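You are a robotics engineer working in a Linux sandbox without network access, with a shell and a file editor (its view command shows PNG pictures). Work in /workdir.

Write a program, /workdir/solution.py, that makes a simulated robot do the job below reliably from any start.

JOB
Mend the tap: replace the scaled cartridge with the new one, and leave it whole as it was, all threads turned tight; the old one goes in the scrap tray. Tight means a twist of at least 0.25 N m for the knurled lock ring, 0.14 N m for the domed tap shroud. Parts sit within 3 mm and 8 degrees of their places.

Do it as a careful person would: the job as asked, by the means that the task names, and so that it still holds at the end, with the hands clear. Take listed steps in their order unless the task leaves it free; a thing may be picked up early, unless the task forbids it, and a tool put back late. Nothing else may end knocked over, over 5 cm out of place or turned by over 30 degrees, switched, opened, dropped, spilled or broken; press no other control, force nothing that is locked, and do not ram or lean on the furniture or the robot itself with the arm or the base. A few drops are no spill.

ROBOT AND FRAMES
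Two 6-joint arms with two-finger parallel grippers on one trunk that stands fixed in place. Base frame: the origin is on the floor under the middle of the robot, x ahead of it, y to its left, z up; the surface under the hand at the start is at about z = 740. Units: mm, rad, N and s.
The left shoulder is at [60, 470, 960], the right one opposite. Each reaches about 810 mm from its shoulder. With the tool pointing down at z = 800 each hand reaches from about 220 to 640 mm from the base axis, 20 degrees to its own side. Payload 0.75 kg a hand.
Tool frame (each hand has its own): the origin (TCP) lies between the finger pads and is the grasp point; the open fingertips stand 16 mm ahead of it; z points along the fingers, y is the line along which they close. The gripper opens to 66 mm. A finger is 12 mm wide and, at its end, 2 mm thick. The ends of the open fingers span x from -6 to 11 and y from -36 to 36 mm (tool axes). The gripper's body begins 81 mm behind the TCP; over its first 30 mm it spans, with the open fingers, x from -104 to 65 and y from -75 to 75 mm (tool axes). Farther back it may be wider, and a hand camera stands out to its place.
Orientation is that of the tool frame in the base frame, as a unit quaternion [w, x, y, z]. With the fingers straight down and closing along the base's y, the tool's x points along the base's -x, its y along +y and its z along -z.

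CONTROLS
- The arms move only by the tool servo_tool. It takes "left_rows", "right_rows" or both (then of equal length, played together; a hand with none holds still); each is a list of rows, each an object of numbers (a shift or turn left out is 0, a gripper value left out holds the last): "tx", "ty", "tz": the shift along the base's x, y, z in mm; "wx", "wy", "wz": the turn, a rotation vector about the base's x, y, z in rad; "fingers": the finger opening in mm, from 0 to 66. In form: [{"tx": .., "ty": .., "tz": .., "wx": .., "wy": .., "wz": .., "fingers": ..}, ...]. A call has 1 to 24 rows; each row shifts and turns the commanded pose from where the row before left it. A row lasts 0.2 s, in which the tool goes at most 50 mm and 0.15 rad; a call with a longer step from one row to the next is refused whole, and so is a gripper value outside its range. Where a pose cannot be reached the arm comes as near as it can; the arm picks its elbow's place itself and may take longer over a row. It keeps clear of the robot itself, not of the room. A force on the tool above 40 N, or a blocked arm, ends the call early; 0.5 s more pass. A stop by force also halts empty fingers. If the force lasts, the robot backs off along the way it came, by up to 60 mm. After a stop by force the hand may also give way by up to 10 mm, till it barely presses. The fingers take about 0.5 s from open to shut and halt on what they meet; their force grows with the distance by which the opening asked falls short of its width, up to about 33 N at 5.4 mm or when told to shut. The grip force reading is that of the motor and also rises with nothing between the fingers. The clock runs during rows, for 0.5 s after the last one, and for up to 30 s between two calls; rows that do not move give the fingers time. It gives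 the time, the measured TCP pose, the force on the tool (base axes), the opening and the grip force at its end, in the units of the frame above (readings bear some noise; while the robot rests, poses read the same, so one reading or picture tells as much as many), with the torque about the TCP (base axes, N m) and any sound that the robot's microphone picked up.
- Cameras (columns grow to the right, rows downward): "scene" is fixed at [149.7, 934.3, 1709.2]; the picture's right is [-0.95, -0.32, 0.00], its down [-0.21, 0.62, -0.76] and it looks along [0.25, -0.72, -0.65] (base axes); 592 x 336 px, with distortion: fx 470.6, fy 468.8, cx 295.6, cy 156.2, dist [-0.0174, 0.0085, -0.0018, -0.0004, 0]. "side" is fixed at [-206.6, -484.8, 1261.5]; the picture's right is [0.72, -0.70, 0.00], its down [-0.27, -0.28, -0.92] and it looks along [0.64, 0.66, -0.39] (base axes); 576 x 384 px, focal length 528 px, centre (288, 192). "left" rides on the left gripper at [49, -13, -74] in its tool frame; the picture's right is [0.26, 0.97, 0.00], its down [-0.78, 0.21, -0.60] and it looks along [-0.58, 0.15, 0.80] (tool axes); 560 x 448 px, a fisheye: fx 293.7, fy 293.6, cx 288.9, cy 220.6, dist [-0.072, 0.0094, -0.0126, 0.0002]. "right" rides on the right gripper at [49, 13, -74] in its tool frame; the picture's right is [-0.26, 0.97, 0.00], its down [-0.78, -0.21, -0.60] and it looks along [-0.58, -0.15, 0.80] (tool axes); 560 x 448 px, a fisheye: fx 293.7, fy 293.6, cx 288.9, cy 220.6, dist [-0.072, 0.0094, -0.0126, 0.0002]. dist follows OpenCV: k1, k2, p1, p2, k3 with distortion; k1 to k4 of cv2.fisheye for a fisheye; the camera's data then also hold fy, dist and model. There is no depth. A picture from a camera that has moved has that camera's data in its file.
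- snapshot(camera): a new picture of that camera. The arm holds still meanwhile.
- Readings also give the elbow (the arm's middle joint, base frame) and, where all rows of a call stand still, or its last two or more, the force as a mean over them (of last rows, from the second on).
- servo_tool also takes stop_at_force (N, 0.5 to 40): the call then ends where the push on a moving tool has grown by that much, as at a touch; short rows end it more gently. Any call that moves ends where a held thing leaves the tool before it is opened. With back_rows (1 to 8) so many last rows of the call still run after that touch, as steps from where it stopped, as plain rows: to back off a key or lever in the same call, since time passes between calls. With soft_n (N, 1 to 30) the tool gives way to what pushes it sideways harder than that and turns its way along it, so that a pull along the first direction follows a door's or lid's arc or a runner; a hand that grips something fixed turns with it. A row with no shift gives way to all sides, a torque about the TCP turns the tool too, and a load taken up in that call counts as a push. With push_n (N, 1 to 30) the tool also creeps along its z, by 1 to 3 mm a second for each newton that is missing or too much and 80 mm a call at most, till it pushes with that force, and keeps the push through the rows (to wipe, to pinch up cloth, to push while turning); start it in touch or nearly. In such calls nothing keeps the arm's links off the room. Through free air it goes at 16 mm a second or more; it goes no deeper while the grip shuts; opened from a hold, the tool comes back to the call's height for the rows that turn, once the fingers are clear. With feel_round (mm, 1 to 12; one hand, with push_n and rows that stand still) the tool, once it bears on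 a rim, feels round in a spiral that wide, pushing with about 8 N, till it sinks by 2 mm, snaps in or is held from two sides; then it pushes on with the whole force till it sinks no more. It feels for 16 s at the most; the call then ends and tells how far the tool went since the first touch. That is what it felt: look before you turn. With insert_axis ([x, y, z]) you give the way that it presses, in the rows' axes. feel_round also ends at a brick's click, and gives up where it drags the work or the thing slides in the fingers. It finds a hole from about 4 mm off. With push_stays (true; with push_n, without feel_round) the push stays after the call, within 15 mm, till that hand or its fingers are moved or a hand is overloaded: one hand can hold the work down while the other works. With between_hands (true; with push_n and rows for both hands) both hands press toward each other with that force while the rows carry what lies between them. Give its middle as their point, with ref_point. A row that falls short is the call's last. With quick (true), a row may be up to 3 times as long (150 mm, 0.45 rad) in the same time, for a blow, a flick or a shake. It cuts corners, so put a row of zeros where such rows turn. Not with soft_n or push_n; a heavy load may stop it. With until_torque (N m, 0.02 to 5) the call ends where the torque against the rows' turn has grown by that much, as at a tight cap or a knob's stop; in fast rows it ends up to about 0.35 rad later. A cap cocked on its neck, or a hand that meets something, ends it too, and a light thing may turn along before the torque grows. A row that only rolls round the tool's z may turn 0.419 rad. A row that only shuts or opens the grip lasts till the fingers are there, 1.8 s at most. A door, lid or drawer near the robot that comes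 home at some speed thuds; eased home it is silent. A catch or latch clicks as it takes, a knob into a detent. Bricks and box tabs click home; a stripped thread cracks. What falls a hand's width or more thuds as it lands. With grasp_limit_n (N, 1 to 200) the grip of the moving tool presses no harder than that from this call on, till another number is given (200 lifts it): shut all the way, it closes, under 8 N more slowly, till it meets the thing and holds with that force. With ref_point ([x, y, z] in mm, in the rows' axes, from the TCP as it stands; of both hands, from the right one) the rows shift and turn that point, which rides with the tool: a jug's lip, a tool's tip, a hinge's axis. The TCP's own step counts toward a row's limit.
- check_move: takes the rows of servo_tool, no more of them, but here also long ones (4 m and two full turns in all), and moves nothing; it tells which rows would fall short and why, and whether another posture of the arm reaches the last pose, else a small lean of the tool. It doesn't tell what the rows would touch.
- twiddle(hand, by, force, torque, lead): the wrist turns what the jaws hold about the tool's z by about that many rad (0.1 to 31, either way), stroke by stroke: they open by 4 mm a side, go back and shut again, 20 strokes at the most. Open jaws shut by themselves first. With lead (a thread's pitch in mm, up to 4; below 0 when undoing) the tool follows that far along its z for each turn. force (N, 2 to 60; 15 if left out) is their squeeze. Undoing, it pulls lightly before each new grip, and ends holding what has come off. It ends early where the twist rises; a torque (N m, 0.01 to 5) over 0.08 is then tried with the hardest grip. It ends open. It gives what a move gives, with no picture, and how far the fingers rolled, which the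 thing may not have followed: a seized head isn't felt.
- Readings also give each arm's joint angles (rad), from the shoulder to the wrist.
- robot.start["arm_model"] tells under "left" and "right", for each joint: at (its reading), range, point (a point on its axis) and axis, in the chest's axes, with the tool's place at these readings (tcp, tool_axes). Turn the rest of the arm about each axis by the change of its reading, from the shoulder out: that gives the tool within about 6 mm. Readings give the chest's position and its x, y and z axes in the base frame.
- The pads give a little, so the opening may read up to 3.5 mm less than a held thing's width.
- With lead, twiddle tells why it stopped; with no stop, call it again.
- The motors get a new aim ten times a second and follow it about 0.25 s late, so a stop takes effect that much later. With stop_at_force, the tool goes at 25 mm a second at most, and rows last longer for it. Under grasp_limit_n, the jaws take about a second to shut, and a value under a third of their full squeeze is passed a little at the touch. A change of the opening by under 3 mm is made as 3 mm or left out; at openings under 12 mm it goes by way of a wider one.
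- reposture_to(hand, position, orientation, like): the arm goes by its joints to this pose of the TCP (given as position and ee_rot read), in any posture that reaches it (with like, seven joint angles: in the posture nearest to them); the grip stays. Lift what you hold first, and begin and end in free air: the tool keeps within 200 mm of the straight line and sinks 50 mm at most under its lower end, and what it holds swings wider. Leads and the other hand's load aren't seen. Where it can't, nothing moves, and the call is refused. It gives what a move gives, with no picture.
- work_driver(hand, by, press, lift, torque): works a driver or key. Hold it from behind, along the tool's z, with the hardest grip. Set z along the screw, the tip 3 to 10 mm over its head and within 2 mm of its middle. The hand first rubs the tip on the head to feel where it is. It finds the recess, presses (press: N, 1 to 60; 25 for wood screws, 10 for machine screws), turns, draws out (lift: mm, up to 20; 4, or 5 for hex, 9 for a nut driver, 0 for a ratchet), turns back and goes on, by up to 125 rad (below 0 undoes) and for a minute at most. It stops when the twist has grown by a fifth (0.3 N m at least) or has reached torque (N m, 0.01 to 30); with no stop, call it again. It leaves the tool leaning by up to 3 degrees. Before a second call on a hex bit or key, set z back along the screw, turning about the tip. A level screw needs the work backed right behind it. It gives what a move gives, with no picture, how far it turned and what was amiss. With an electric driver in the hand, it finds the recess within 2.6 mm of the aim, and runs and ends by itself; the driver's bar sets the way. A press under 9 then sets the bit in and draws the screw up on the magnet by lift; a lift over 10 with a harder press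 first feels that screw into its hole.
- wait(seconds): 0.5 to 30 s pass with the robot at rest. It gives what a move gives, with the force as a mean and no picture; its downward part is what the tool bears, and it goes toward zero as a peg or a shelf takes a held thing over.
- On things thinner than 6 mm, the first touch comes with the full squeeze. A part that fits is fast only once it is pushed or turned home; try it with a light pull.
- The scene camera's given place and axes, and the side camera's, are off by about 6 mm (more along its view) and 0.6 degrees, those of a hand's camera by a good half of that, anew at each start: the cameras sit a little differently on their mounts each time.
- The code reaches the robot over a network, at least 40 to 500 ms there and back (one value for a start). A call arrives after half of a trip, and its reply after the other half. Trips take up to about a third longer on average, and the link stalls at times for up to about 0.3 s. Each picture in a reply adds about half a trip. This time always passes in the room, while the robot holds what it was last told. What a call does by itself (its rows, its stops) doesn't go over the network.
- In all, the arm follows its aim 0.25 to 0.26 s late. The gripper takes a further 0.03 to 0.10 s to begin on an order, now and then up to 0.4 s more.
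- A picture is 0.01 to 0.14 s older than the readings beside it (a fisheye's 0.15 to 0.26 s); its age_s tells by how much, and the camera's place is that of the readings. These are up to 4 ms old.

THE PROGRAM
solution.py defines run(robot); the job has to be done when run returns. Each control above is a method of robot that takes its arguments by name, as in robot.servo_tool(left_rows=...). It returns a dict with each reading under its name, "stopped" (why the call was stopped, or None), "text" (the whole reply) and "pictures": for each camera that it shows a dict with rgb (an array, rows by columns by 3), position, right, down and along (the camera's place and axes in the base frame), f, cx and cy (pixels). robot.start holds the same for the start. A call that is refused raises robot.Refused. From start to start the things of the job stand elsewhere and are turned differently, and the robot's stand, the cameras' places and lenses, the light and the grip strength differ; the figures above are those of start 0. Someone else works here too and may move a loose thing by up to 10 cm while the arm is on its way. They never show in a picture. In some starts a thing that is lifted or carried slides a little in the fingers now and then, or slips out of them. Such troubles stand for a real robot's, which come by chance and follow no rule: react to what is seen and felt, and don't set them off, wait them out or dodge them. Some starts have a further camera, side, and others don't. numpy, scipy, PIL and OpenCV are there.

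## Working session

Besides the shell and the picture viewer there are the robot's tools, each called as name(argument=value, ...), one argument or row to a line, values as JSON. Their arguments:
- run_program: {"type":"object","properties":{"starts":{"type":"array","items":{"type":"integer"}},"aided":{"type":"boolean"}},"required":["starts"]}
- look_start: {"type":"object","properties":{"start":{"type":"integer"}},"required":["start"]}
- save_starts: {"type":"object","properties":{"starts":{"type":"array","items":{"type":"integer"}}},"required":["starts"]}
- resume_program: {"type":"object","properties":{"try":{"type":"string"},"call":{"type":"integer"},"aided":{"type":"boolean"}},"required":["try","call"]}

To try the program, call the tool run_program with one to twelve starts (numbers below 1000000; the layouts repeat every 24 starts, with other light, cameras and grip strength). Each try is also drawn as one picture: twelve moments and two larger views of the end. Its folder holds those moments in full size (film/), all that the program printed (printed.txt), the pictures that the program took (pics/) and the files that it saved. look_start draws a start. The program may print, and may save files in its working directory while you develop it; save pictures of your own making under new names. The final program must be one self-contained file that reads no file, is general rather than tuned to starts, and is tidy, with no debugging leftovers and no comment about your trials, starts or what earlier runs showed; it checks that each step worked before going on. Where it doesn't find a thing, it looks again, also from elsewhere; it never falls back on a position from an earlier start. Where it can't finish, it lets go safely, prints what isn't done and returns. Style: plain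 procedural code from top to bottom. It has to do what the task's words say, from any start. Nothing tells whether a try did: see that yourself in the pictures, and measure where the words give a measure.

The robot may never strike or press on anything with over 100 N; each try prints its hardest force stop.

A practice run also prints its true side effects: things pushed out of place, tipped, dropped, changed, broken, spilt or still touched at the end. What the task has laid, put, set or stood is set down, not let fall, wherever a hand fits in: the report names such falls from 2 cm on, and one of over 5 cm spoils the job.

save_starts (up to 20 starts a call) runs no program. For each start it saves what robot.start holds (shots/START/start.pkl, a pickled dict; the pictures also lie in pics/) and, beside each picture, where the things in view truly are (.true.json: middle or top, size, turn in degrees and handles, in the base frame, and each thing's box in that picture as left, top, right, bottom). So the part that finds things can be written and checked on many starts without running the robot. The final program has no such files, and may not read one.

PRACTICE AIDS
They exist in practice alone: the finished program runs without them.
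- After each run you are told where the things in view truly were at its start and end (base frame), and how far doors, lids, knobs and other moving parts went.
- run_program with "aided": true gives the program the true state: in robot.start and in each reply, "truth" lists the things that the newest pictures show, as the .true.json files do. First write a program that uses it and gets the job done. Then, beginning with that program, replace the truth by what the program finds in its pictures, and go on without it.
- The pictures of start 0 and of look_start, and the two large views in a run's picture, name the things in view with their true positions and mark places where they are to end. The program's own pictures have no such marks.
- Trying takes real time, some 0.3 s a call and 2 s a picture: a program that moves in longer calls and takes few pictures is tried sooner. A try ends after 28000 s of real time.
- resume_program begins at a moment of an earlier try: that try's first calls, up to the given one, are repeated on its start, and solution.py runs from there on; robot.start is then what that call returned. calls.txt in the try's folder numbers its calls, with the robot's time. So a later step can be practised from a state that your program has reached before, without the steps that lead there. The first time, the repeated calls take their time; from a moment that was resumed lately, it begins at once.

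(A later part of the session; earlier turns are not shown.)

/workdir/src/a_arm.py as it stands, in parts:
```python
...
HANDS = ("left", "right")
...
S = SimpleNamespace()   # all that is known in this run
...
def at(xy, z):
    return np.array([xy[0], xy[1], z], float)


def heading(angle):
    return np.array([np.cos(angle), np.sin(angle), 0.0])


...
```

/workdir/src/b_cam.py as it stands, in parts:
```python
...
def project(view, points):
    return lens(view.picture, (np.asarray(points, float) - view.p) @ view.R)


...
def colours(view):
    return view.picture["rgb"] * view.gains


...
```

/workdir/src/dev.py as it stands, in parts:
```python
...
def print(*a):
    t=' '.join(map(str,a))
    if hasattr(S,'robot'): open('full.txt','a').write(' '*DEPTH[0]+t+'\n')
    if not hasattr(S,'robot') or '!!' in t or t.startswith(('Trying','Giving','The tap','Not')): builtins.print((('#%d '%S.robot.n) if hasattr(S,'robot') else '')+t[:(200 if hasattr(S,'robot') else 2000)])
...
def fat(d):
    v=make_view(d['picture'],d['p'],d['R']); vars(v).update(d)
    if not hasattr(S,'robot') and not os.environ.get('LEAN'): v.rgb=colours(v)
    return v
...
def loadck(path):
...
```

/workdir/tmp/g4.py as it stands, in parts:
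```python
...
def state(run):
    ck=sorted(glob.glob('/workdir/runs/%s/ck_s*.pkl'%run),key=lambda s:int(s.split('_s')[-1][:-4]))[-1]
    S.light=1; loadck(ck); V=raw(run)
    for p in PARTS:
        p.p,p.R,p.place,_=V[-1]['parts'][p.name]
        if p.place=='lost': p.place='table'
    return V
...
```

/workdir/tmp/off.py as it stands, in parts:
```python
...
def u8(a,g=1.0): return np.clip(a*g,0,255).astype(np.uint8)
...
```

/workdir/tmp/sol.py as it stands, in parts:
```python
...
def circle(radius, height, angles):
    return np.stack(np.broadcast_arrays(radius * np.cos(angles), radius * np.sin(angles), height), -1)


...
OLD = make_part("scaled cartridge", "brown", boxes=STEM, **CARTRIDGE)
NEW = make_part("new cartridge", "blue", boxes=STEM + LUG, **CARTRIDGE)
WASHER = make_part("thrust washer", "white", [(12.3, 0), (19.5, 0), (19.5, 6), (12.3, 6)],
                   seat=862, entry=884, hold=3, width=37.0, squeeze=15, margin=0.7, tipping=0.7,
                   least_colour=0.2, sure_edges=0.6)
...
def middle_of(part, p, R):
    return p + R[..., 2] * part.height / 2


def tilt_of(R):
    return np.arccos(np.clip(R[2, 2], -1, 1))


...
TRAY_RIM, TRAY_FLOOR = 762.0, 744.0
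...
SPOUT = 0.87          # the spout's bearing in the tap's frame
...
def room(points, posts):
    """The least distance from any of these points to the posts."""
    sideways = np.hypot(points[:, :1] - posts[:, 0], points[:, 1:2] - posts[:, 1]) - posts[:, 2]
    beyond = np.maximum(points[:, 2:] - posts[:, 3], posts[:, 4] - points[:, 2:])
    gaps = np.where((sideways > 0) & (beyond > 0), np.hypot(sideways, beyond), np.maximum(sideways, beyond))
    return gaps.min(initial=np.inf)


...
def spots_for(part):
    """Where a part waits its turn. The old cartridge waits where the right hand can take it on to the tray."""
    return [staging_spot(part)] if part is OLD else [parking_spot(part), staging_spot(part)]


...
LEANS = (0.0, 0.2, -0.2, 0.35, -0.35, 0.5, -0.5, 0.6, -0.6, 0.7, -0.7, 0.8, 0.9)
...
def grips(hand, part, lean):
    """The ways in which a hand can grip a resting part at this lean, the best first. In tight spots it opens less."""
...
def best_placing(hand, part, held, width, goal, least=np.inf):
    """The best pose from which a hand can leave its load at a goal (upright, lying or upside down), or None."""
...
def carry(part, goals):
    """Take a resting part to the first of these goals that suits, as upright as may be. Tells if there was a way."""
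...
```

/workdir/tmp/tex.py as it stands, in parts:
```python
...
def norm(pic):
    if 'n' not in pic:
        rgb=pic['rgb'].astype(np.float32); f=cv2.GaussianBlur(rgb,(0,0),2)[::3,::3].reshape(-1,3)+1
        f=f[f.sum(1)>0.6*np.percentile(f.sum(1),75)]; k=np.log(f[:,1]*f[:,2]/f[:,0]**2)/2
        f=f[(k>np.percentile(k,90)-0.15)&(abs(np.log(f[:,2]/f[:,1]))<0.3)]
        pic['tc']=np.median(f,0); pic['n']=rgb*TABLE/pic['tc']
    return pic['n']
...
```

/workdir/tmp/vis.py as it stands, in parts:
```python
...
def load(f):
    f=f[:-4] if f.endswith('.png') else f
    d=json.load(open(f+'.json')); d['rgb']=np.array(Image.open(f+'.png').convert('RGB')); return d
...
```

```bash
cd /workdir && cat src/g_job.py; cat src/dev.py
```

```text
# ---------------------------------------------------------------- work at the tap, all with the left hand
STROKE = 2.4          # the wrist rolls this far to either side when it turns a thread
TIGHT = {LOCK.name: 0.42, SHROUD.name: 0.32}     # N m beyond the wrist's own friction


def roll_left():
    """How far the left hand is rolled out of the plane of its arm."""
    return joints("left")[5]


def pose_for(part, z, axes):
    """The pose of the tool at which the held part is on the tap's axis, at this height and with these axes."""
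    R = axes @ part.held[1].T
    return at(S.axis, z) - R @ part.held[0], R


def reach_onto_tap(part, R):
    """Bring the open fingers round a part that is on the tap."""
    use("left")
    part.p, part.R = at(S.axis, part.p[2]), about_z(bearing(part.R[:, 0]))
    p = grip_pose(part, UP * part.hold, R)
    above = at(p, max(935, clear_of(part, p, R)[2]))
    travel("left", above, R)
    set_fingers("left", opening_for(part.width))
    trim("left", above, R, across=1.5, along=3, angle=0.03)
    move("left", p + UP * 2, R, step=12)


def grip_on_tap(part, R):
    trim("left", grip_pose(part, UP * part.hold, R), R)
    close_on("left", part, part.width)


def unscrew(part):
    """Turn a part anticlockwise, stroke by stroke and under a light pull, till it follows the pull."""
    R = hand_axes("left", S.axis, -STROKE)
    reach_onto_tap(part, R)
    for _ in range(8):
        grip_on_tap(part, R)
        p = tool("left")[0]
        move("left", p + UP * 7, step=4, rest=2, free=False)
        spin("left", 2 * STROKE, rest=2)
        if tool("left")[0][2] > p[2] + 2.5:
            move("left", p + UP * 16, step=4, rest=2, free=False)
            if tool("left")[0][2] > p[2] + 10:
                return
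        let_go("left", part.width)
        part.p[2] = min(part.p[2] + 0.76 * part.pitch, max(part.p[2], part.seat + 3 * part.pitch))
        spin("left", -2 * STROKE)
    raise Trouble("the %s does not come unscrewed" % part.name)


def draw_off(part):
    """Draw the gripped part straight up off the tap, pulling harder step by step."""
    axes = about_z(bearing((tool("left")[1] @ part.held[1])[:, 0]))
    for lift in (12, 20, 28, 36):
        z = in_hand("left")[2]
        move("left", *pose_for(part, min(z + lift, max(z, part.entry) + lift), axes), step=4, rest=2, free=False)
        if in_hand("left")[2] > part.entry + 3:
            move("left", *pose_for(part, max(part.clear, part.p[2]), axes), step=12)
            return
    let_go("left", part.gripped)
    raise Trouble("the %s does not come off" % part.name)


def take_off(part):
    if part.place != "tap":
        return
    if tilt_of(part.R) > 0.12 or apart(part.p, S.axis) > 3:
        return ferry(part)
    if part.pitch:
        unscrew(part)
    else:
        R = about_z(wrap(bearing(part.R[:, 0]), np.pi) if part is LEVER else S.yaw) @ DOWN
        reach_onto_tap(part, R)
        grip_on_tap(part, R)
    part.place, S.load["left"] = "hand", part
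    draw_off(part)
    set_down("left", spots_for(part)[0])


def scrap(part):
    """Set a part down in the tray, which is looked for anew after each move."""
    take_off(part)
    see_tray()
    for _ in range(4):
        if in_tray(part):
            return
        ferry(part, at(S.tray[0], TRAY_FLOOR))
        see_tray()
    raise Trouble("the %s is not in the tray" % part.name)


def see_tray():
    use("right")
    set_fingers("right", OPEN)
    views = []
    for x, y, roll in [(380, -130, -0.4), (400, -250, 0.5), (430, 0, -1.5), *LOOKOUTS["right"]]:
        travel("right", at((x, y), 1000), hand_axes("right", (x, y), roll))
        views.append(look("right"))
        found = find_tray(views)
        if found and len(views) > 1:
            S.tray = found
            return
    raise Trouble("the scrap tray cannot be found")


def fitting_axes(part, held):
    """The axes that a held part is to have on the tap."""
    if part in (NEW, LEVER):
        return about_z(S.yaw + np.pi)
    return about_z(bearing((hand_axes("left", S.axis, 0.7) @ held[1])[:, 0]))


def fetch(part):
    """Take a part straight from above, in a way that suits the tap. If need be, first stand it upright within reach."""
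    for _ in range(5):
        if part is NEW:
            search(part)
        if tilt_of(part.R) < 0.08 and grips("left", part, 0.0):
            choices = []
            for grip in grips("left", part, 0.0):
                R = fitting_axes(part, grip.held) @ grip.held[1].T
                if grip.width == part.width:
                    choices.append((grip.cost + 2 * strain("left", at(S.axis, 880), R), grip))
            cost, grip = min(choices, key=lambda choice: choice[0], default=(np.inf, None))
            if np.isfinite(cost):
                return pick_up(part, grip)
        ferry(part)
    raise Trouble("the %s cannot be stood upright" % part.name)


def line_up(part, nudge):
    """Hold a part just over where it starts to fit, as it is seen to lie in the hand. Gives the pose for its seat."""
    for z, across in ((part.clear - 4, 1.5), (part.entry + 5, 0.6)):
        p, R = pose_for(part, z, fitting_axes(part, part.held))
        move("left", p, R, step=8)
        trim("left", p, R, part.held[0], across=across, along=2)
        see_load("left")
        if part.held[1][2, 2] > -np.cos(0.2):
            raise Trouble("the %s has turned in the fingers" % part.name)
    p, R = pose_for(part, part.seat, fitting_axes(part, part.held))
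    trim("left", p + nudge + UP * (part.entry + 5 - part.seat), R, part.held[0], along=2)
    return p + nudge, R


def sink(part, p, R):
    """Lower a lined-up part in short steps, which never press it hard. Tells whether it went down as far as it should.

    Only the cartridge needs more: a wiggle for its lug and a growing push for its seal.
    """
    resting = 3 * part.pitch
    efforts = [(0, 0), (6, 0), (9, 0.06), (9, -0.06), (15, 0), (21, 0), (26, 0), (31, 0)]
    for force, wiggle in efforts if part is NEW else efforts[:1]:
        for _ in range(9):
            height = in_hand("left")[2] - part.seat
            bear("left", p + UP * max(height - 8, resting - 5), about_z(wiggle) @ R, force)
            if in_hand("left")[2] - part.seat > height - 1:
                break
        if not 0.7 < part.p[2] - part.seat < 18:
            break
    return part.p[2] < part.seat + resting + (6 if part is LEVER else 3)


def lower_onto_tap(part):
    """Put the held part on the tap. After a miss it is mostly tried a little off the axis, each time another way."""
    travel("left", *pose_for(part, part.clear, fitting_axes(part, part.held)))
    for _ in range(6):
        if sink(part, *line_up(part, heading(2.4 * S.misses) * (1.0 if S.misses % 3 else 0.0))):
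            let_go("left", part.gripped)
            part.p, part.R, part.place = at(S.axis, part.seat + 3 * part.pitch), fitting_axes(part, part.held), "tap"
            S.misses = 0
            return
        S.misses += 1
        draw_off(part)
    raise Trouble("the %s does not go onto the tap" % part.name)


def screw_on(part):
    """Turn a part clockwise, stroke by stroke and at first under a light push, till it is tight."""
    R = hand_axes("left", S.axis, STROKE)
    turned, idle = 0.0, []
    for _ in range(8):
        spin("left", STROKE - roll_left())
        grip_on_tap(part, R)
        if turned < 7:
            move("left", tool("left")[0] - UP * 5, step=3, free=False)
        start = roll_left()
        while roll_left() > 0.3 - STROKE:
            if not spin("left", -min(1.3, roll_left() + STROKE), step=0.06, rest=2, until_torque=0.15):
                idle.append(S.reading["left_moment"][2])
                continue
            friction = np.clip(np.median(idle) if idle else 0.15, 0.05, 0.25)
            for _ in range(20):
                if S.reading["left_moment"][2] - friction > TIGHT[part.name]:
                    set_fingers("left", opening_for(part.width))
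                    return
                spin("left", -0.02 * part.pitch, step=0.02, rest=2)
        turned += start - roll_left()
        let_go("left", part.width)
        part.p[2] = max(part.seat, part.p[2] - part.pitch * (start - roll_left()) / (2 * np.pi))
    raise Trouble("the %s does not come tight" % part.name)


def press_home(part):
    """Press on the top of a part with the shut fingertips, harder and harder, till it snaps in or bears a firm push."""
    R = about_z(S.yaw) @ DOWN
    p = at(S.axis, part.seat + part.height + TIP) - R @ [PAD_X, 0, 0]
    travel("left", p + UP * 30, R)
    set_fingers("left", 0, grasp_limit_n=15)
    trim("left", p + UP * 15, R, np.array([PAD_X, 0, TIP]), across=1.0, along=3)
    move("left", p + UP * 2, R, step=4, free=False)
    for force in range(0, 37, 6):
        if S.snapped or bear("left", p, R, force):
            break
    relax("left")
    move("left", p + UP * 30, R, step=12)


def sits(part, slack=2.2):
    """Whether a part was last seen straight on the tap, the right way round and no more than this above its seat."""
    turned = abs(wrap(bearing(part.R[:, 0]) - S.yaw - np.pi)) if part in (NEW, LEVER) else 0
    return (part.place == "tap" and part.p[2] < part.seat + slack and apart(part.p, S.axis) < 2.2
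            and tilt_of(part.R) < 0.1 and turned < 0.12)


def put_on(part):
    if not sits(part, {NEW.name: 9, LEVER.name: 6}.get(part.name, 2.2 + 3 * part.pitch)):
        take_off(part)
        fetch(part)
        S.snapped = False
        lower_onto_tap(part)
    elif part.pitch:
        reach_onto_tap(part, hand_axes("left", S.axis, STROKE))
    if part.pitch:
        screw_on(part)
    move("left", clear_of(part, *tool("left")), step=15)
    if part in (NEW, LEVER):
        press_home(part)
    if not found_on_tap(part):
        raise Trouble("the %s is not on the tap" % part.name)
    if not sits(part) or part is LEVER and not S.snapped:
        take_off(part)
        raise Trouble("the %s did not sit right" % part.name)


# ---------------------------------------------------------------- the job
def survey_poses(hand, rows):
    """Poses from rows of x, y, z, roll and lean, which are mirrored for the right hand."""
    side = -SIDE[hand]
    return [(at((x, side * y), z), hand_axes(hand, (x, side * y), side * roll, lean)) for x, y, z, roll, lean in rows]


def survey_for(what, find, rounds):
    """Survey with the left hand, round after round, till a thing is found."""
    for rows in rounds:
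        survey("left", survey_poses("left", rows))
        found = find()
        if found is not None:
            return found
    raise Trouble("%s cannot be found" % what)


def measure_tap(near):
    finish_survey("left")
    return find_tap(S.views, near)


def get_bearings():
    """Measure both arms, and find the tap, the tray and the new cartridge."""
    for hand in HANDS:
        set_fingers(hand, OPEN)
    move("right", HOME["right"], hand_axes("right", HOME["right"]))
    block = survey_for("the tap", lambda: find_block(S.views), [
        [(380, 260, 1050, 0.3, 0), (380, 170, 1050, 0.3, 0), (400, 70, 1030, 0.1, 0.1), (430, 140, 1000, -0.7, 0)],
        [(420, 220, 1020, -1.5, 0), (450, 300, 1020, -0.8, 0), (400, 120, 1020, 1.2, 0)]])
    S.axis, yaw = survey_for("the tap's axis", lambda: measure_tap(block), [
        [(*block, 965, roll, 0) for roll in (-0.5, 0.7, 2.0)]
        + [(420, 330, 960, 1.0, 0), (370, 400, 880, 0, 0), (400, 440, 880, -1.2, 0.25)],
        [(400, 400, 990, 0, 0)] + [(*block, 990, roll, 0) for roll in (-2.2, -1.2, 0.1, 1.4)]])
    close = [view for view in S.views if apart(view.p, S.axis) < 100]
    shown = [evidence(LEVER, close, at(S.axis, LEVER.seat), about_z(yaw + half), 2)[0, 0] for half in (np.pi, 0)]
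    S.yaw = yaw + np.pi * np.argmax(shown)
    move("left", HOME["left"], hand_axes("left", HOME["left"]))
    survey("right", survey_poses("right", [
        (360, 170, 1040, 0.3, 0), (380, 70, 1030, 0.1, 0.1), (430, 140, 1000, -0.7, 0), (430, 120, 950, 0.8, 0),
        (440, 130, 950, 2.0, 0), (440, 110, 900, 0, 0.3), (360, 100, 880, -0.3, 0), (380, 300, 880, -1.2, 0.25)]))
    finish_survey("right")
    move("right", HOME["right"], hand_axes("right", HOME["right"]))
    for part in PARTS:
        part.p, part.R, part.place = at(S.axis, part.seat), about_z(S.yaw + np.pi), "lost" if part is NEW else "tap"
    S.tray = find_tray(S.views)
    if not S.tray:
        see_tray()
    map_table(S.views)
    NEW.p = at([*sightings(NEW, S.views, S.axis), S.axis][0], TABLE)
    S.views.clear()
    S.ties.clear()
    search(NEW)


def free_hand(hand):
    """Put down whatever a hand still holds, or else open it, and draw it back."""
    relax(hand)
    part, (p, R) = S.load[hand], tool(hand)
    at_tap = apart(p, S.axis) < 30 and p[2] < 975
    if part is not None and width_of(hand) > 3 and (not at_tap or abs(width_of(hand) - part.gripped) < 3):
        part.gripped = width_of(hand)
        if at_tap:
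            draw_off(part)
        set_down(hand, spots_for(part)[0] if hand == "left" else staging_spot(part))
    else:
        if part is not None:
            part.p, part.place = p + R @ part.held[0], "lost"
        let_go(hand, width_of(hand) if part is None else part.gripped)
        move(hand, p - R[:, 2] * np.clip(1000 - p[2], 0, 70), R, step=12, free=False)


def persist(step, part):
    """Do a step; after a mishap free the hand, find the part again, and go on from how things then stand."""
    trouble = None
    for _ in range(10):
        try:
            if trouble:
                free_hand(S.working)
                search(part)
            return step(part)
        except Trouble as new:
            trouble = new
            print("Trying again: %s." % trouble)
    raise trouble


def withdraw():
    """Put down what is still held and take the hand out of the way."""
    for step in (free_hand, free_hand, stow):
        try:
            step(S.working)
        except Trouble as trouble:
            print("While withdrawing: %s." % trouble)


def run(robot):
    steps = [(take_off, part) for part in [*reversed(STACK), OLD]]
    steps += [(scrap, OLD)]
    steps += [(put_on, part) for part in [NEW, *STACK]]
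    begin(robot)
    try:
        get_bearings()
    except Trouble as trouble:
        print("Nothing is done: %s." % trouble)
        return
    try:
        while steps:
            persist(*steps[0])
            steps.pop(0)
        print("The tap is mended.")
    except Trouble as trouble:
        print("Giving up: %s." % trouble)
    withdraw()
    for step, part in steps:
        print("Not done: %s the %s." % (step.__name__.replace("_", " "), part.name))




# ---- development helpers
import resource, pickle, os, time, sys, builtins, traceback
np.set_printoptions(suppress=True,precision=2,linewidth=200)
LOG=[]; VIEWS=[]; DEPTH=[0]
def print(*a):
    t=' '.join(map(str,a))
    if hasattr(S,'robot'): open('full.txt','a').write(' '*DEPTH[0]+t+'\n')
    if not hasattr(S,'robot') or '!!' in t or t.startswith(('Trying','Giving','The tap','Not')): builtins.print((('#%d '%S.robot.n) if hasattr(S,'robot') else '')+t[:(200 if hasattr(S,'robot') else 2000)])
class Rec:
    def __init__(s,robot,n0=0):
        s.r=robot; s.start=robot.start; s.Refused=robot.Refused; s.n=n0; s.truth={t['name']:t for t in robot.start.get('truth',[]) or [] if 'centre' in t}; s.fresh=set()
    def __getattr__(s,n):
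        def f(**k):
            r=getattr(s.r,n)(**k); s.n+=1
            LOG.append((s.n,n,k,{a:b for a,b in r.items() if a!='pictures'}))
            x=extra(r)
            if x and ('heard' in x or 'stop' in x or 'left the' in x or 'out of reach' in x) and 'until_torque' not in k: print('   ~#%d'%s.n,x[:160])
            if r.get('truth'): s.fresh=set()
            for t in r.get('truth',[]) or []:
                if 'centre' in t: s.truth[t['name']]=t; s.fresh.add(t['name'])
            return r
        return f
def slim(v):
    d=dict(vars(v)); d.pop('rgb',None); d.pop('bare',None); d.pop('maps',None); d['picture']=dict(d['picture']); return d
def fat(d):
    v=make_view(d['picture'],d['p'],d['R']); vars(v).update(d)
    if not hasattr(S,'robot') and not os.environ.get('LEAN'): v.rgb=colours(v)
    return v
_look=look
def look(hand):
    v=_look(hand); f=sys._getframe(1); v.tag=f.f_code.co_name; names=[]
    while f: 
        if 'part' in f.f_locals and hasattr(f.f_locals['part'],'name'): names.append(f.f_locals['part'].name)
        f=f.f_back
    v.part=names[0] if names else ''; v.tag+=' '+v.part; v.i=len(VIEWS)
    v.n=S.robot.n; v.tool=tool(hand); v.truth=dict(S.robot.truth); v.parts={p.name:(p.p.copy(),p.R.copy(),p.place,getattr(p,'held',None)) for p in PARTS if hasattr(p,'p')}; VIEWS.append(slim(v)); return v
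def checkpoint(name):
    d={k:v for k,v in vars(S).items() if k not in('robot','views','ties','reading','parts')}
    d['load']={h:(p.name if p else None) for h,p in getattr(S,'load',{}).items()}; d['parts']=[{k:v for k,v in vars(p).items() if k in('p','R','place','held','gripped')} for p in PARTS]; d['truth']=dict(S.robot.truth)
    d.pop('chart')
    if not os.path.exists('base.pkl'): pickle.dump((S.chart,[]),open('base.pkl','wb'))
    pickle.dump((S.robot.n,d),open('ck_%s.pkl'%name,'wb')); print('CK',name,S.robot.n)
_finish_survey=finish_survey
def finish_survey(hand):
    _finish_survey(hand)
    if hasattr(S,'robot'): pickle.dump((S.chart,[slim(v) for v in S.views]),open('base.pkl','wb'))
def loadck(path):
    c=pickle.load(open(path,'rb')); vars(S).update(c[1]); S.ties={'left':[],'right':[]}
    S.chart,views=pickle.load(open(os.path.dirname(path)+'/base.pkl','rb'))
    for p,d in zip(PARTS,S.parts):
        for k in ('p','R','place','held','gripped'):
            if k in d: setattr(p,k,d[k])
    S.load={h:([p for p in PARTS if p.name==n][0] if n else None) for h,n in S.load.items()}
    if not isinstance(S.tray,tuple): S.tray=(S.tray,S.tray_yaw)
    S.snapped=False; S.misses=0
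    S.views=[fat(v) for v in views] if not hasattr(S,'light') or 'off_table' not in c[1] else []
    if 'off_table' not in c[1]: map_table(S.views)
    if hasattr(S,'light'): S.views=[]
    return c[0]
def restore(robot,path):
    S.light=1; n=loadck(path); S.robot=Rec(robot,n); S.reading=robot.start; S.robot.truth=S.truth
    if 'left_position' not in S.reading: S.reading=S.robot.wait(seconds=0.5)
def dump():
    pickle.dump(LOG,open('log.pkl','wb')); pickle.dump(VIEWS,open('views.pkl','wb')); pickle.dump(FITS,open('fits.pkl','wb'))
def show(tag,h='left'):
    r=S.reading; p,R=tool(h)
    print('%s #%d'%(tag,S.robot.n),'p',p.round(1),'tilt',np.degrees(R[:2,2]).round(1),'yaw %.1f'%np.degrees(bearing(-R[:,0])),'F',r[h+'_ft_force'],'M',r[h+'_moment'],'w',r[h+'_grip_width'],r[h+'_gripper_force'],extra(r))
def extra(r):
    return ' | '.join(l for l in r.get('text','').split('\n') if not l.startswith(('time','left_','right_','chest','left joints','right joints','truth','stops so far')))[:300]
def truth_of(part):
    """true middle (in the calibrated frame), spin bearing, tilt (deg)"""
    t=[t for t in S.robot.truth.values() if part.name in t['name']]
    if not t or t[0]['name'] not in S.robot.fresh: return None
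    t=t[0]; c=np.array(t['centre'],float); yaw=np.radians(t['yaw'])
    if t['tilt']<10:
        if part in(OLD,NEW): c=c-1.5*heading(yaw-np.pi/2)
        if part is LEVER: c=c-36*heading(yaw-np.pi/2)
    ta=min([(470,135),(520,135),(470,85)],key=lambda a:apart(a,S.axis))
    return at(S.axis,0)+about_z(S.yaw)@(c-[*ta,0]),yaw-np.pi/2+S.yaw,t['tilt']
FITS=[]; LAST=[None]
_convincing=convincing; _made_out=made_out
def made_out(fit): return convincing(sys._getframe(1).f_locals['part'],fit,lambda part,fit:_made_out(fit))
def convincing(part,fit,test=None):
    ok=(test or _convincing)(part,fit); who=sys._getframe(2 if test else 1).f_code.co_name
    if hasattr(S,'robot') and LAST[0] is not fit:
        LAST[0]=fit; m=middle_of(part,fit.p,fit.R); t=truth_of(part); cmp=''
        if t: cmp='| true d %s tilt %s'%((t[0]-m).round(1),t[2])+(' dyaw %.0f'%np.degrees(wrap(t[1]-bearing(fit.R[:,0]))) if len(part.boxes) and t[2]<10 else '')
        print('fit',who,part.name,'v%d'%(len(VIEWS)-1),'OK' if ok else 'NO','e %.2f c %.2f'%(fit.edges,fit.colour),'mid',m.round(1),'tilt %.1f'%np.degrees(tilt_of(fit.R)),'moved',(m-middle_of(part,part.p,part.R)).round(1),cmp)
        FITS.append((who,part.name,len(VIEWS)-1,ok,fit.p.copy(),fit.R.copy(),fit.edges,fit.colour,t))
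    return ok
def brief(x):
    if hasattr(x,'name'): return x.name
    if hasattr(x,'lean'): return '%s lean %.2f cost %.1f'%(x.hand,x.lean,x.cost)
    if isinstance(x,np.ndarray): return str(x.round(0)) if x.size<4 else 'R'
    if isinstance(x,(list,tuple)): return '['+' '.join(map(brief,x))+']'
    return getattr(x,'__name__',str(x))
def traced(name):
    f=globals()[name]
    def g(*a,**k):
        if not hasattr(S,'robot'): return f(*a,**k)
        print('%s(%s) #%d'%(name,', '.join(map(brief,a)),S.robot.n)); DEPTH[0]+=1
        try:
            r=f(*a,**k)
            if name in('sink',): print('->',r,'z-seat %.1f'%(a[0].p[2]-a[0].seat))
            return r
        finally: DEPTH[0]-=1
    g.__name__=name; globals()[name]=g
for _n in 'take_off scrap put_on ferry carry pick_up set_down search fit_near unscrew draw_off sink screw_on press_home free_hand'.split(): traced(_n)
_persist=persist; NSTEP=[0]
def persist(step,part):
    checkpoint('s%d'%NSTEP[0]); NSTEP[0]+=1; return _persist(step,part)
_run=run
def guarded(f):
    t=time.process_time()
    try: f()
    except Trouble as e: print('!! TROUBLE',e)
    except Exception:
        builtins.print(traceback.format_exc()[-900:])
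    finally:
        print('cpu %.0f calls %d views %d mem %d'%(time.process_time()-t,S.robot.n,len(VIEWS),resource.getrusage(0).ru_maxrss/1000)); dump()
def run(robot): guarded(lambda:_run(Rec(robot)))
STEPS=[(take_off, part) for part in [*STACK[::-1], OLD]] + [(scrap, OLD)] + [(put_on, part) for part in [NEW, *STACK]]
def resume(robot,run,k,last=13):
    restore(robot,'/workdir/runs/%s/ck_s%d.pkl'%(run,k)); NSTEP[0]=k
    def f():
        for s in STEPS[k:last]: persist(*s)
        stow(S.working)
    guarded(f)
```

```bash
cd /workdir && ./build.sh && awk 'length>120' tmp/clean.py; for f in off.py g4.py w4.py w5.py w8.py fend.py finj.py; do echo "=== $f"; cat tmp/$f; done; ls runs | tail -30
```

```text
=== off.py
# offline helpers on top of the solution library
import sys,pickle,glob,json
sys.path.insert(0,'/workdir/tmp')
exec(open('/workdir/tmp/sol.py').read())
from PIL import Image,ImageDraw
from vis import tile
def loadviews(run):
    return [fat(v) for v in pickle.load(open('/workdir/runs/%s/views.pkl'%run,'rb'))]
def u8(a,g=1.0): return np.clip(a*g,0,255).astype(np.uint8)
def top(v,c,z,half,res,cubic=True):
    g=np.arange(-half,half+1e-6,res); X,Y=np.meshgrid(-g,-g,indexing='ij')
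    uv=project(v,np.dstack([X+c[0],Y+c[1],np.full(X.shape,z)])).astype(np.float32)
    return cv2.remap(v.rgb,uv[...,0],uv[...,1],cv2.INTER_CUBIC)
def side(v,c,z0,z1,half,res):
    # vertical plane through c facing the camera
    d=at(c,0)-at(v.p,0); d/=np.linalg.norm(d); r=np.cross(d,UP)
    U,Z=np.meshgrid(np.arange(-half,half+1e-6,res),np.arange(z1,z0-1e-6,-res))
    uv=project(v,at(c,0)+U[...,None]*r+Z[...,None]*UP).astype(np.float32)
    return cv2.remap(v.rgb,uv[...,0],uv[...,1],cv2.INTER_CUBIC)
def label(im,t):
    im=np.ascontiguousarray(im); cv2.putText(im,str(t),(3,14),cv2.FONT_HERSHEY_SIMPLEX,0.45,(255,255,0),1,cv2.LINE_AA); return im
def raw(run): return pickle.load(open('/workdir/runs/%s/views.pkl'%run,'rb'))
def byname(n): return [p for p in PARTS if p.name in n or n in p.name][0]
def overlay(v,part,p,R,size=300,half=None,draw=True):
    c=project(v,p+R[:,2]*part.height/2); d=np.linalg.norm(v.p-p-R[:,2]*part.height/2)
    half=half or 293*1.5*max(part.radius,part.height/2)/d+6; k=size/2/half
    M=np.float32([[k,0,size/2-k*c[0]],[0,k,size/2-k*c[1]]]); im=cv2.warpAffine(u8(v.rgb),M,(size,size),flags=cv2.INTER_CUBIC)
    if draw:
        for u in project(v,p+outline(part,(v.p-p)@R)[0]@R.T): cv2.circle(im,tuple(np.int32((k*(u-c)+size/2)*16)),14,(255,0,255),-1,cv2.LINE_AA,4)
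    return im
=== g4.py
from off import *
import time
def state(run):
    ck=sorted(glob.glob('/workdir/runs/%s/ck_s*.pkl'%run),key=lambda s:int(s.split('_s')[-1][:-4]))[-1]
    S.light=1; loadck(ck); V=raw(run)
    for p in PARTS:
        p.p,p.R,p.place,_=V[-1]['parts'][p.name]
        if p.place=='lost': p.place='table'
    return V
if __name__=='__main__':
  for run,part in (('035_start80',WASHER),('035_start81',NEW),('035_start82',OLD)):
    state(run)
    print(run,[(p.name[:6],p.place,middle_of(p,p.p,p.R).round().tolist()) for p in PARTS],part.R[:,2])
    for hand in HANDS:
        print(hand,[(l,[round(g.cost,1) for g in grips(hand,part,l)[:2]]) for l in LEANS])
=== w4.py
from g4 import *
import off as O
def fake_pick(part,grip): O.G=grip
def fake_set(hand,goal):
    g=O.G; pl=best_placing(hand,O.P,g.held,g.width,goal); print('    ',hand,'lean',g.lean,'cost %.1f'%g.cost,'goal',goal,'placing %.1f'%pl.cost,'top',(pl.R@g.held[1][:,2]).round(2))
O.pick_up=fake_pick; O.set_down=fake_set
for run,k,part,ids in (('052_start98',7,NEW,(124,154,162,170)),('052_start101',11,SHROUD,(69,82,92)),('052_start103',8,WASHER,(62,100)),('052_start98',6,OLD,())):
    S.light=1; loadck('/workdir/runs/%s/ck_s%d.pkl'%(run,k)); V=raw(run); O.P=part
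    for i in ids:
        for p in PARTS: p.p,p.R,p.place,_=V[i]['parts'][p.name]
        t=time.time(); carry(part,spots_for(part)); print(run,i,part.R[:,2].round(2),'%.1fs'%(time.time()-t))
    if not ids:
        t=time.time(); carry(part,[at(S.tray[0],TRAY_FLOOR),*spots_for(part)]); print(run,part.R[:,2].round(2),'%.1fs'%(time.time()-t))
=== w5.py
from g4 import *
ims=[]
for run,part in (('053_start106',NEW),('053_start111',WASHER)):
    V=state(run); print(run,S.axis,middle_of(part,part.p,part.R),part.R[:,2])
    for v in V[-3:]:
        v=fat(v); ims.append(label(u8(v.picture['rgb']),run))
    posts=obstacles(part); best=[]
    for lean in LEANS:
        for point,line,width,cost in holds(part):
            R=grip_axes(part,line,lean); p=grip_pose(part,point,R)
            if abs(R[2,1])<0.5 and stretch('left',p,R)<REACH-12 and np.isfinite(strain('left',p,R)):
                best.append((room(p+hand_points(width+11)@R.T,posts),lean,R[:,2].round(2),R[:,1].round(2)))
    for b in sorted(best,key=lambda b:-b[0])[:5]: print(b)
Image.fromarray(np.vstack([np.hstack(ims[:3]),np.hstack(ims[3:])])).save('g1.png')
=== w8.py
from off import *
ims=[]
for run in ['053_start%d'%k for k in range(104,112)]+['052_start%d'%k for k in range(96,104)]:
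    vars(S).clear(); loadck('/workdir/runs/%s/ck_s0.pkl'%run)
    im=np.zeros((*S.off_table.shape,3),np.uint8); im[:]=(0,150,150); im[S.off_table>0]=(120,40,40); im[S.off_table>=12]=(200,60,60)
    for x,y,*_ in obstacles(): cv2.circle(im,np.int32((np.array([x,y])-place_of(0))/4)[::-1],0,(255,255,0),-1)
    im[int((table_edge()-place_of(0)[0])/4)]=255
    ims.append(label(im[80:310][::-1,::-1],'%s %d'%(run,len(S.surroundings))))
Image.fromarray(np.vstack([np.hstack(ims[i:i+4]) for i in range(0,16,4)])).save('g1.png')
=== fend.py
CASES={'044_start89':(11,13)}
def which(robot):
    best=[]
    for r in CASES:
        for n,name,k,rep in pickle.load(open('/workdir/runs/%s/log.pkl'%r,'rb')):
            if 'left_position' in rep: best.append((np.abs(np.subtract(rep['left_position']+rep['right_position'],robot.start['left_position']+robot.start['right_position'])).sum()+abs(rep['time']-robot.start['time']),r,n))
    return min(best)[1:]
def run(robot):
    r,n=which(robot); k,last=CASES[r]
    restore(robot,'/workdir/runs/%s/ck_s%d.pkl'%(r,k)); NSTEP[0]=k; S.robot.n=n
    V=[v for v in pickle.load(open('/workdir/runs/%s/views.pkl'%r,'rb')) if v['n']<=n]
    for p in PARTS: p.p,p.R,p.place,_=V[-1]['parts'][p.name]
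    S.aim={h:joints(h) for h in HANDS}; S.load={h:None for h in HANDS}; S.working=V[-1]['hand']
    def f():
        search(STEPS[k][1])
        for s in STEPS[k:last] if k>1 else [(fetch,SHROUD)]: persist(*s)
        free_hand(S.working)
        stow(S.working)
    guarded(f)
=== finj.py
_travel=travel; RNG=[None]; DROPS={}
def travel(hand,p,R):
    part=S.load[hand]
    if RNG[0] is None: RNG[0]=np.random.default_rng(int(abs(S.axis[0])*1000))
    here,R0=tool(hand)
    if part is not None and apart(here,p)>60 and DROPS.get(part.name,0)<2 and RNG[0].random()<0.25:
        DROPS[part.name]=DROPS.get(part.name,0)+1
        poses=way(hand,p,R,10); q,Rq=poses[int(RNG[0].uniform(0.05,1)*len(poses))]
        q=at(q,max(q[2],clear_height(hand,q,Rq,obstacles()))); _travel(hand,q,Rq); in_hand(hand)
        print('!! drop',part.name[:8],(part.p-at(S.axis,740)).round())
        r=S.robot.servo_tool(**{hand+'_rows':[{'fingers':min(66,part.gripped+8)},{},{},{},{},{}]})
        S.reading=S.robot.servo_tool(**{hand+'_rows':[{'fingers':0},{},{}]}); S.aim[hand]=S.aim[hand]
        raise Trouble('slip')
    return _travel(hand,p,R)
_search=search
def search(part):
    _search(part); t=truth_of(part)
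    if DROPS.get(part.name): print('!!  at',part.place,(middle_of(part,part.p,part.R)-at(S.axis,740)).round(),'tilt %.0f'%np.degrees(tilt_of(part.R)),t and t[2])
048_start1008
048_start1009
048_start1010
048_start1011
048_start1012
048_start1013
048_start1014
048_start1015
049_start1003
049_start1009
049_start1010
049_start1011
050_start1011
051_start79
052_start100
052_start101
052_start102
052_start103
052_start96
052_start97
052_start98
052_start99
053_start104
053_start105
053_start106
053_start107
053_start108
053_start109
053_start110
053_start111
```

```bash
cd /workdir/tmp && cat > x1.py <<'EOF'
from g4 import *
import off as O, os
def fake_pick(part,grip): O.G=grip
def fake_set(hand,goal):
    g=O.G; O.OUT='%s lean %.2f cost %.1f goal %s'%(hand,g.lean,g.cost,goal.round())
O.pick_up=fake_pick; O.set_down=fake_set
seen={}
for d in sorted(glob.glob('/workdir/runs/*_start*'),reverse=True):
    run=d.split('/')[-1]; n=int(run.split('start')[1])%24
    if n in seen or not all(os.path.exists(d+'/'+f) for f in ('ck_s6.pkl','ck_s7.pkl','base.pkl')): continue
    try:
        vars(S).clear(); loadck(d+'/ck_s6.pkl')
    except Exception as e:
        print(run,'ERR',e); continue
    seen[n]=run; S.views=[]
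    O.OUT=None
    if OLD.place=='table':
        carry(OLD,[at(S.tray[0],TRAY_FLOOR),*spots_for(OLD)])
    g=grips('left',NEW,0.0) if tilt_of(NEW.R)<0.08 else None
    sur=np.array(S.surroundings)
    print(n,run,'tray',S.tray[0].round(),'|',O.OUT,'| NEW',NEW.p.round(),'grips',g and (len(g),round(g[0].cost,1)),'room to surroundings: tray %.0f new %.0f'%(room(at(S.tray[0],800)[None],sur),room(at(NEW.p,800)[None],sur)),flush=True)
print(sorted(seen))
EOF
timeout 560 python x1.py
```

```text
Traceback (most recent call last):
  File "/workdir/tmp/x1.py", line 21, in <module>
    print(n,run,'tray',S.tray[0].round(),'|',O.OUT,'| NEW',NEW.p.round(),'grips',g and (len(g),round(g[0].cost,1)),'room to surroundings: tray %.0f new %.0f'%(room(at(S.tray[0],800)[None],sur),room(at(NEW.p,800)[None],sur)),flush=True)
    ~~~~~^^^^^^^^^^^^^^^^^^^^^^^^^^^^^^^^^^^^^^^^^^^^^^^^^^^^^^^^^^^^^^^^^^^^^^^^^^^^^^^^^^^^^^^^^^^^^^^^^^^^^^^^^^^^^^^^^^^^^^^^^^^^^^^^^^^^^^^^^^^^^^^^^^^^^^^^^^^^^^^^^^^^^^^^^^^^^^^^^^^^^^^^^^^^^^^^^^^^^^^^^^^^^^^^^^^^^^^^^^^^^^^^^^
TypeError: print() got an unexpected keyword argument 'flush'
```

```bash
cd /workdir/tmp && sed -i 's/,flush=True//' x1.py && timeout 570 python -u x1.py
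```

```text
15 053_start111 tray [ 467. -145.] | right lean 0.50 cost 1.0 goal [ 467. -145.  744.] | NEW [505.   5. 740.] grips [] room to surroundings: tray 115 new 99
14 053_start110 tray [ 521. -144.] | right lean 0.20 cost 0.2 goal [ 521. -144.  744.] | NEW [445.  35. 740.] grips (30, np.float64(0.9)) room to surroundings: tray 104 new 217
13 053_start109 tray [ 488. -138.] | right lean 0.00 cost 0.2 goal [ 488. -138.  744.] | NEW [539.  16. 740.] grips [] room to surroundings: tray 232 new 163
11 053_start107 tray [ 490. -131.] | right lean 0.00 cost 0.1 goal [ 490. -131.  744.] | NEW [338. 113. 740.] grips (30, np.float64(0.0)) room to surroundings: tray 292 new 385
10 053_start106 tray [ 469. -148.] | right lean 0.20 cost 0.2 goal [ 469. -148.  744.] | NEW [466. -23. 740.] grips [] room to surroundings: tray 218 new 200
9 053_start105 tray [ 488. -127.] | right lean 0.00 cost 0.2 goal [ 488. -127.  744.] | NEW [405. -14. 740.] grips [] room to surroundings: tray 193 new 289
8 053_start104 tray [416. -57.] | right lean 0.70 cost 3.8 goal [416. -57. 744.] | NEW [360. 120. 740.] grips (30, np.float64(0.1)) room to surroundings: tray 148 new 234
3 052_start99 tray [ 494. -131.] | right lean 0.00 cost 0.2 goal [ 494. -131.  744.] | NEW [456.  18. 740.] grips [] room to surroundings: tray 269 new 265
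2 052_start98 tray [ 474. -143.] | right lean 0.60 cost 2.1 goal [ 474. -143.  744.] | NEW [477. -25. 740.] grips [] room to surroundings: tray 106 new 120
1 052_start97 tray [476. -92.] | right lean 0.00 cost 0.1 goal [476. -92. 744.] | NEW [484.  26. 740.] grips [] room to surroundings: tray 245 new 236
0 052_start96 tray [ 471. -144.] | right lean 0.00 cost 0.4 goal [ 471. -144.  744.] | NEW [292.  99. 740.] grips (29, np.float64(0.0)) room to surroundings: tray 72 new 299
7 052_start103 tray [490. -17.] | right lean 0.50 cost 0.7 goal [490. -17. 744.] | NEW [358. -69. 740.] grips [] room to surroundings: tray 152 new 283
6 052_start102 tray [ 470. -145.] | right lean 0.60 cost 2.1 goal [ 470. -145.  744.] | NEW [358.  98. 740.] grips (30, np.float64(0.1)) room to surroundings: tray 136 new 306
5 052_start101 tray [ 482. -137.] | right lean 0.00 cost 0.3 goal [ 482. -137.  744.] | NEW [403. 187. 740.] grips (25, np.float64(0.3)) room to surroundings: tray 276 new 277
4 052_start100 tray [ 483. -132.] | right lean 0.00 cost 0.1 goal [ 483. -132.  744.] | NEW [497.  27. 740.] grips [] room to surroundings: tray 149 new 145
19 049_start1003 tray [ 475. -141.] | right lean 0.00 cost 0.3 goal [ 475. -141.  744.] | NEW [592. -58. 740.] grips [] room to surroundings: tray 273 new 149
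23 042_start95 tray [ 516. -100.] | right lean 0.35 cost 0.4 goal [ 516. -100.  744.] | NEW [444. 163. 740.] grips (24, np.float64(0.9)) room to surroundings: tray 144 new 214
22 042_start94 tray [521. -36.] | right lean 0.50 cost 0.6 goal [521. -36. 744.] | NEW [361. 115. 740.] grips (29, np.float64(0.0)) room to surroundings: tray 199 new 400
21 042_start93 tray [ 482. -133.] | right lean 0.00 cost 0.2 goal [ 482. -133.  744.] | NEW [455.  17. 740.] grips [] room to surroundings: tray 125 new 190
20 042_start92 tray [ 472. -152.] | right lean 0.20 cost 0.2 goal [ 472. -152.  744.] | NEW [319. 168. 740.] grips (29, np.float64(0.0)) room to surroundings: tray 109 new 261
18 042_start90 tray [510. -65.] | right lean 0.35 cost 0.4 goal [510. -65. 744.] | NEW [309.  99. 740.] grips (30, np.float64(0.0)) room to surroundings: tray 190 new 351
17 042_start89 tray [ 521. -141.] | right lean 0.60 cost 1.3 goal [ 521. -141.  744.] | NEW [420. 261. 740.] grips (29, np.float64(0.0)) room to surroundings: tray 219 new 331
16 042_start88 tray [ 486. -132.] | right lean 0.00 cost 0.1 goal [ 486. -132.  744.] | NEW [420. 279. 740.] grips (30, np.float64(0.0)) room to surroundings: tray 201 new 322
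12 035_start84 tray [ 468. -141.] | right lean 0.60 cost 1.6 goal [ 468. -141.  744.] | NEW [322. 104. 740.] grips (30, np.float64(0.0)) room to surroundings: tray 155 new 339
[0, 1, 2, 3, 4, 5, 6, 7, 8, 9, 10, 11, 12, 13, 14, 15, 16, 17, 18, 19, 20, 21, 22, 23]
```

```bash
cd /workdir/tmp && cat > x2.py <<'EOF'
from g4 import *
import off as O, os
def fake_pick(part,grip): O.G=grip
def fake_set(hand,goal):
    g=O.G; pl=best_placing(hand,OLD,g.held,g.width,goal); O.OUT='%s lean %.2f cost %.1f placing %.1f goal %s'%(hand,g.lean,g.cost,pl.cost,goal.round())
O.pick_up=fake_pick; O.set_down=fake_set
for run in ('053_start111','053_start104','052_start98','052_start102','035_start84','042_start89'):
    d='/workdir/runs/'+run
    vars(S).clear(); loadck(d+'/ck_s6.pkl'); S.views=[]
    carry(OLD,[at(S.tray[0],TRAY_FLOOR),*spots_for(OLD)]); print(run,OLD.p.round(),O.OUT)
    S.surroundings=[]
    carry(OLD,[at(S.tray[0],TRAY_FLOOR),*spots_for(OLD)]); print('     no map',O.OUT)
EOF
timeout 570 python -u x2.py; grep -h "pick_up(scaled" ../runs/053_start111/full.txt ../runs/053_start104/full.txt ../runs/052_start98/full.txt ../runs/052_start102/full.txt
```

```text
053_start111 [396.  18. 756.] right lean 0.50 cost 1.0 placing 2.1 goal [ 467. -145.  744.]
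     no map right lean 0.50 cost 1.0 placing 2.1 goal [ 467. -145.  744.]
053_start104 [393.  53. 757.] right lean 0.70 cost 3.8 placing 1.5 goal [416. -57. 744.]
     no map right lean 0.70 cost 3.8 placing 1.5 goal [416. -57. 744.]
052_start98 [385.  41. 757.] right lean 0.60 cost 2.1 placing 1.8 goal [ 474. -143.  744.]
     no map right lean 0.60 cost 2.1 placing 1.8 goal [ 474. -143.  744.]
052_start102 [355. -29. 757.] right lean 0.60 cost 2.1 placing 1.7 goal [ 470. -145.  744.]
     no map right lean 0.60 cost 2.1 placing 1.7 goal [ 470. -145.  744.]
035_start84 [415.  42. 757.] right lean 0.60 cost 1.6 placing 1.9 goal [ 468. -141.  744.]
     no map right lean 0.60 cost 1.6 placing 1.9 goal [ 468. -141.  744.]
042_start89 [351. -21. 757.] right lean 0.60 cost 1.3 placing 1.7 goal [ 521. -141.  744.]
     no map right lean 0.60 cost 1.3 placing 1.7 goal [ 521. -141.  744.]
   pick_up(scaled cartridge, right lean 0.50 cost 1.0) #381
   pick_up(scaled cartridge, right lean 0.70 cost 3.7) #346
   pick_up(scaled cartridge, right lean 0.00 cost 1.3) #407
   pick_up(scaled cartridge, right lean 0.60 cost 2.1) #330
   pick_up(scaled cartridge, right lean 0.60 cost 2.2) #352
```

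```bash
cd /workdir/tmp && timeout 570 python -u g4.py 2>&1 | tail -20; cat > x3.py <<'EOF'
from g4 import *
import off as O
def fake_pick(part,grip): O.G=grip
def fake_set(hand,goal):
    g=O.G; pl=best_placing(hand,O.P,g.held,g.width,goal); print('    ',hand,'lean',g.lean,'cost %.1f'%g.cost,'goal',goal,'placing %.1f'%pl.cost,'top',(pl.R@g.held[1][:,2]).round(2))
O.pick_up=fake_pick; O.set_down=fake_set
for run,part in (('053_start106',NEW),('053_start111',WASHER),('035_start80',WASHER)):
    vars(S).clear(); V=state(run); O.P=part
    print(run,S.axis,middle_of(part,part.p,part.R),part.R[:,2])
    for hand in HANDS:
        print(hand,[(l,[round(float(g.cost),1) for g in grips(hand,part,l)[:2]]) for l in LEANS])
    print(carry(part,spots_for(part)))
EOF
timeout 300 python -u x3.py
```

```text
035_start80 [('scaled', 'table', [412.0, -58.0, 783.0]), ('new ca', 'tap', [461.0, 127.0, 865.0]), ('thrust', 'table', [494.0, 219.0, 743.0]), ('lock r', 'table', [545.0, 388.0, 754.0]), ('hot li', 'table', [351.0, 213.0, 744.0]), ('shroud', 'table', [381.0, 300.0, 764.0]), ('lever', 'table', [441.0, 417.0, 752.0])] [0. 0. 1.]
left [(0.0, []), (0.2, []), (-0.2, []), (0.35, []), (-0.35, []), (0.5, [np.float64(2.8)]), (-0.5, []), (0.6, [np.float64(3.0), np.float64(3.1)]), (-0.6, [np.float64(7.2)]), (0.7, [np.float64(2.9)]), (-0.7, [np.float64(2.9)]), (0.8, [np.float64(3.5)]), (0.9, [])]
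right [(0.0, []), (0.2, []), (-0.2, []), (0.35, []), (-0.35, []), (0.5, []), (-0.5, []), (0.6, []), (-0.6, []), (0.7, []), (-0.7, []), (0.8, []), (0.9, [])]
035_start81 [('scaled', 'table', [493.0, -125.0, 783.0]), ('new ca', 'table', [403.0, 305.0, 757.0]), ('thrust', 'table', [389.0, 161.0, 743.0]), ('lock r', 'table', [422.0, 344.0, 754.0]), ('hot li', 'table', [477.0, 361.0, 745.0]), ('shroud', 'table', [372.0, 339.0, 764.0]), ('lever', 'table', [441.0, 267.0, 752.0])] [ 0.98  0.2  -0.01]
left [(0.0, []), (0.2, []), (-0.2, []), (0.35, []), (-0.35, []), (0.5, []), (-0.5, []), (0.6, []), (-0.6, []), (0.7, []), (-0.7, []), (0.8, []), (0.9, [])]
right [(0.0, []), (0.2, []), (-0.2, []), (0.35, []), (-0.35, []), (0.5, []), (-0.5, []), (0.6, []), (-0.6, []), (0.7, []), (-0.7, []), (0.8, []), (0.9, [])]
035_start82 [('scaled', 'table', [484.0, 10.0, 757.0]), ('new ca', 'table', [466.0, -22.0, 779.0]), ('thrust', 'table', [413.0, 253.0, 743.0]), ('lock r', 'table', [454.0, 380.0, 754.0]), ('hot li', 'table', [310.0, 220.0, 745.0]), ('shroud', 'table', [380.0, 300.0, 764.0]), ('lever', 'table', [453.0, 565.0, 752.0])] [ 0.93 -0.38  0.01]
left [(0.0, []), (0.2, []), (-0.2, []), (0.35, []), (-0.35, []), (0.5, []), (-0.5, []), (0.6, []), (-0.6, []), (0.7, []), (-0.7, []), (0.8, []), (0.9, [])]
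right [(0.0, []), (0.2, []), (-0.2, []), (0.35, []), (-0.35, []), (0.5, []), (-0.5, []), (0.6, []), (-0.6, []), (0.7, []), (-0.7, []), (0.8, []), (0.9, [])]
053_start106 [467.34 127.32] [625.15 312.25 756.05] [ 1.   -0.03 -0.04]
left [(0.0, []), (0.2, []), (-0.2, []), (0.35, []), (-0.35, []), (0.5, []), (-0.5, []), (0.6, []), (-0.6, []), (0.7, []), (-0.7, []), (0.8, []), (0.9, [])]
right [(0.0, []), (0.2, []), (-0.2, []), (0.35, []), (-0.35, []), (0.5, []), (-0.5, []), (0.6, []), (-0.6, []), (0.7, []), (-0.7, []), (0.8, []), (0.9, [])]
False
053_start111 [464.63 128.95] [572.4  238.46 743.  ] [0. 0. 1.]
left [(0.0, []), (0.2, []), (-0.2, []), (0.35, []), (-0.35, []), (0.5, []), (-0.5, []), (0.6, []), (-0.6, []), (0.7, []), (-0.7, []), (0.8, []), (0.9, [])]
right [(0.0, []), (0.2, []), (-0.2, []), (0.35, []), (-0.35, []), (0.5, []), (-0.5, []), (0.6, []), (-0.6, []), (0.7, []), (-0.7, []), (0.8, []), (0.9, [])]
False
035_start80 [461.27 126.91] [493.77 218.54 743.  ] [0. 0. 1.]
left [(0.0, []), (0.2, []), (-0.2, []), (0.35, []), (-0.35, []), (0.5, [2.8]), (-0.5, []), (0.6, [3.0, 3.1]), (-0.6, [7.2]), (0.7, [2.9]), (-0.7, [2.9]), (0.8, [3.5]), (0.9, [])]
right [(0.0, []), (0.2, []), (-0.2, []), (0.35, []), (-0.35, []), (0.5, []), (-0.5, []), (0.6, []), (-0.6, []), (0.7, []), (-0.7, []), (0.8, []), (0.9, [])]
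     left lean -0.7 cost 2.9 goal [280. 150. 740.] placing 0.8 top [ 0. -0.  1.]
True
```

```bash
cd /workdir/tmp && cat > x4.py <<'EOF'
from g4 import *
vars(S).clear(); V=state('053_start111')
S.light=0; del S.light
ch,views=pickle.load(open('/workdir/runs/053_start111/base.pkl','rb'))
ims=[]
cands=[]
c=at(S.axis,830)+120*heading(S.yaw+SPOUT)
for v in views+V:
    d=c-v['p']; dist=np.linalg.norm(d); 
    if d@v['R'][:,2]>0.75*dist: cands.append((abs(d[2])/dist+abs(d@heading(S.yaw+SPOUT))/dist*0.5+dist/1000,v))
cands.sort(key=lambda a:a[0])
for _,v in cands[:6]:
    v=fat(v); im=np.ascontiguousarray(u8(colours(v)))
    im=cv2.resize(im,None,fx=1.2,fy=1.2)
    for d in range(40,200,15):
        for z,col in ((min(864,814+0.36*d),(255,0,0)),(795,(255,255,0))):
            u=project(v,at(S.axis,z)+d*heading(S.yaw+SPOUT)); cv2.circle(im,tuple(np.int32(u*1.2)),2,col,-1)
    ims.append(im)
Image.fromarray(np.vstack([np.hstack(ims[:3]),np.hstack(ims[3:])])).save('g1.png')
EOF
python x4.py
```

```text
(no output)
```

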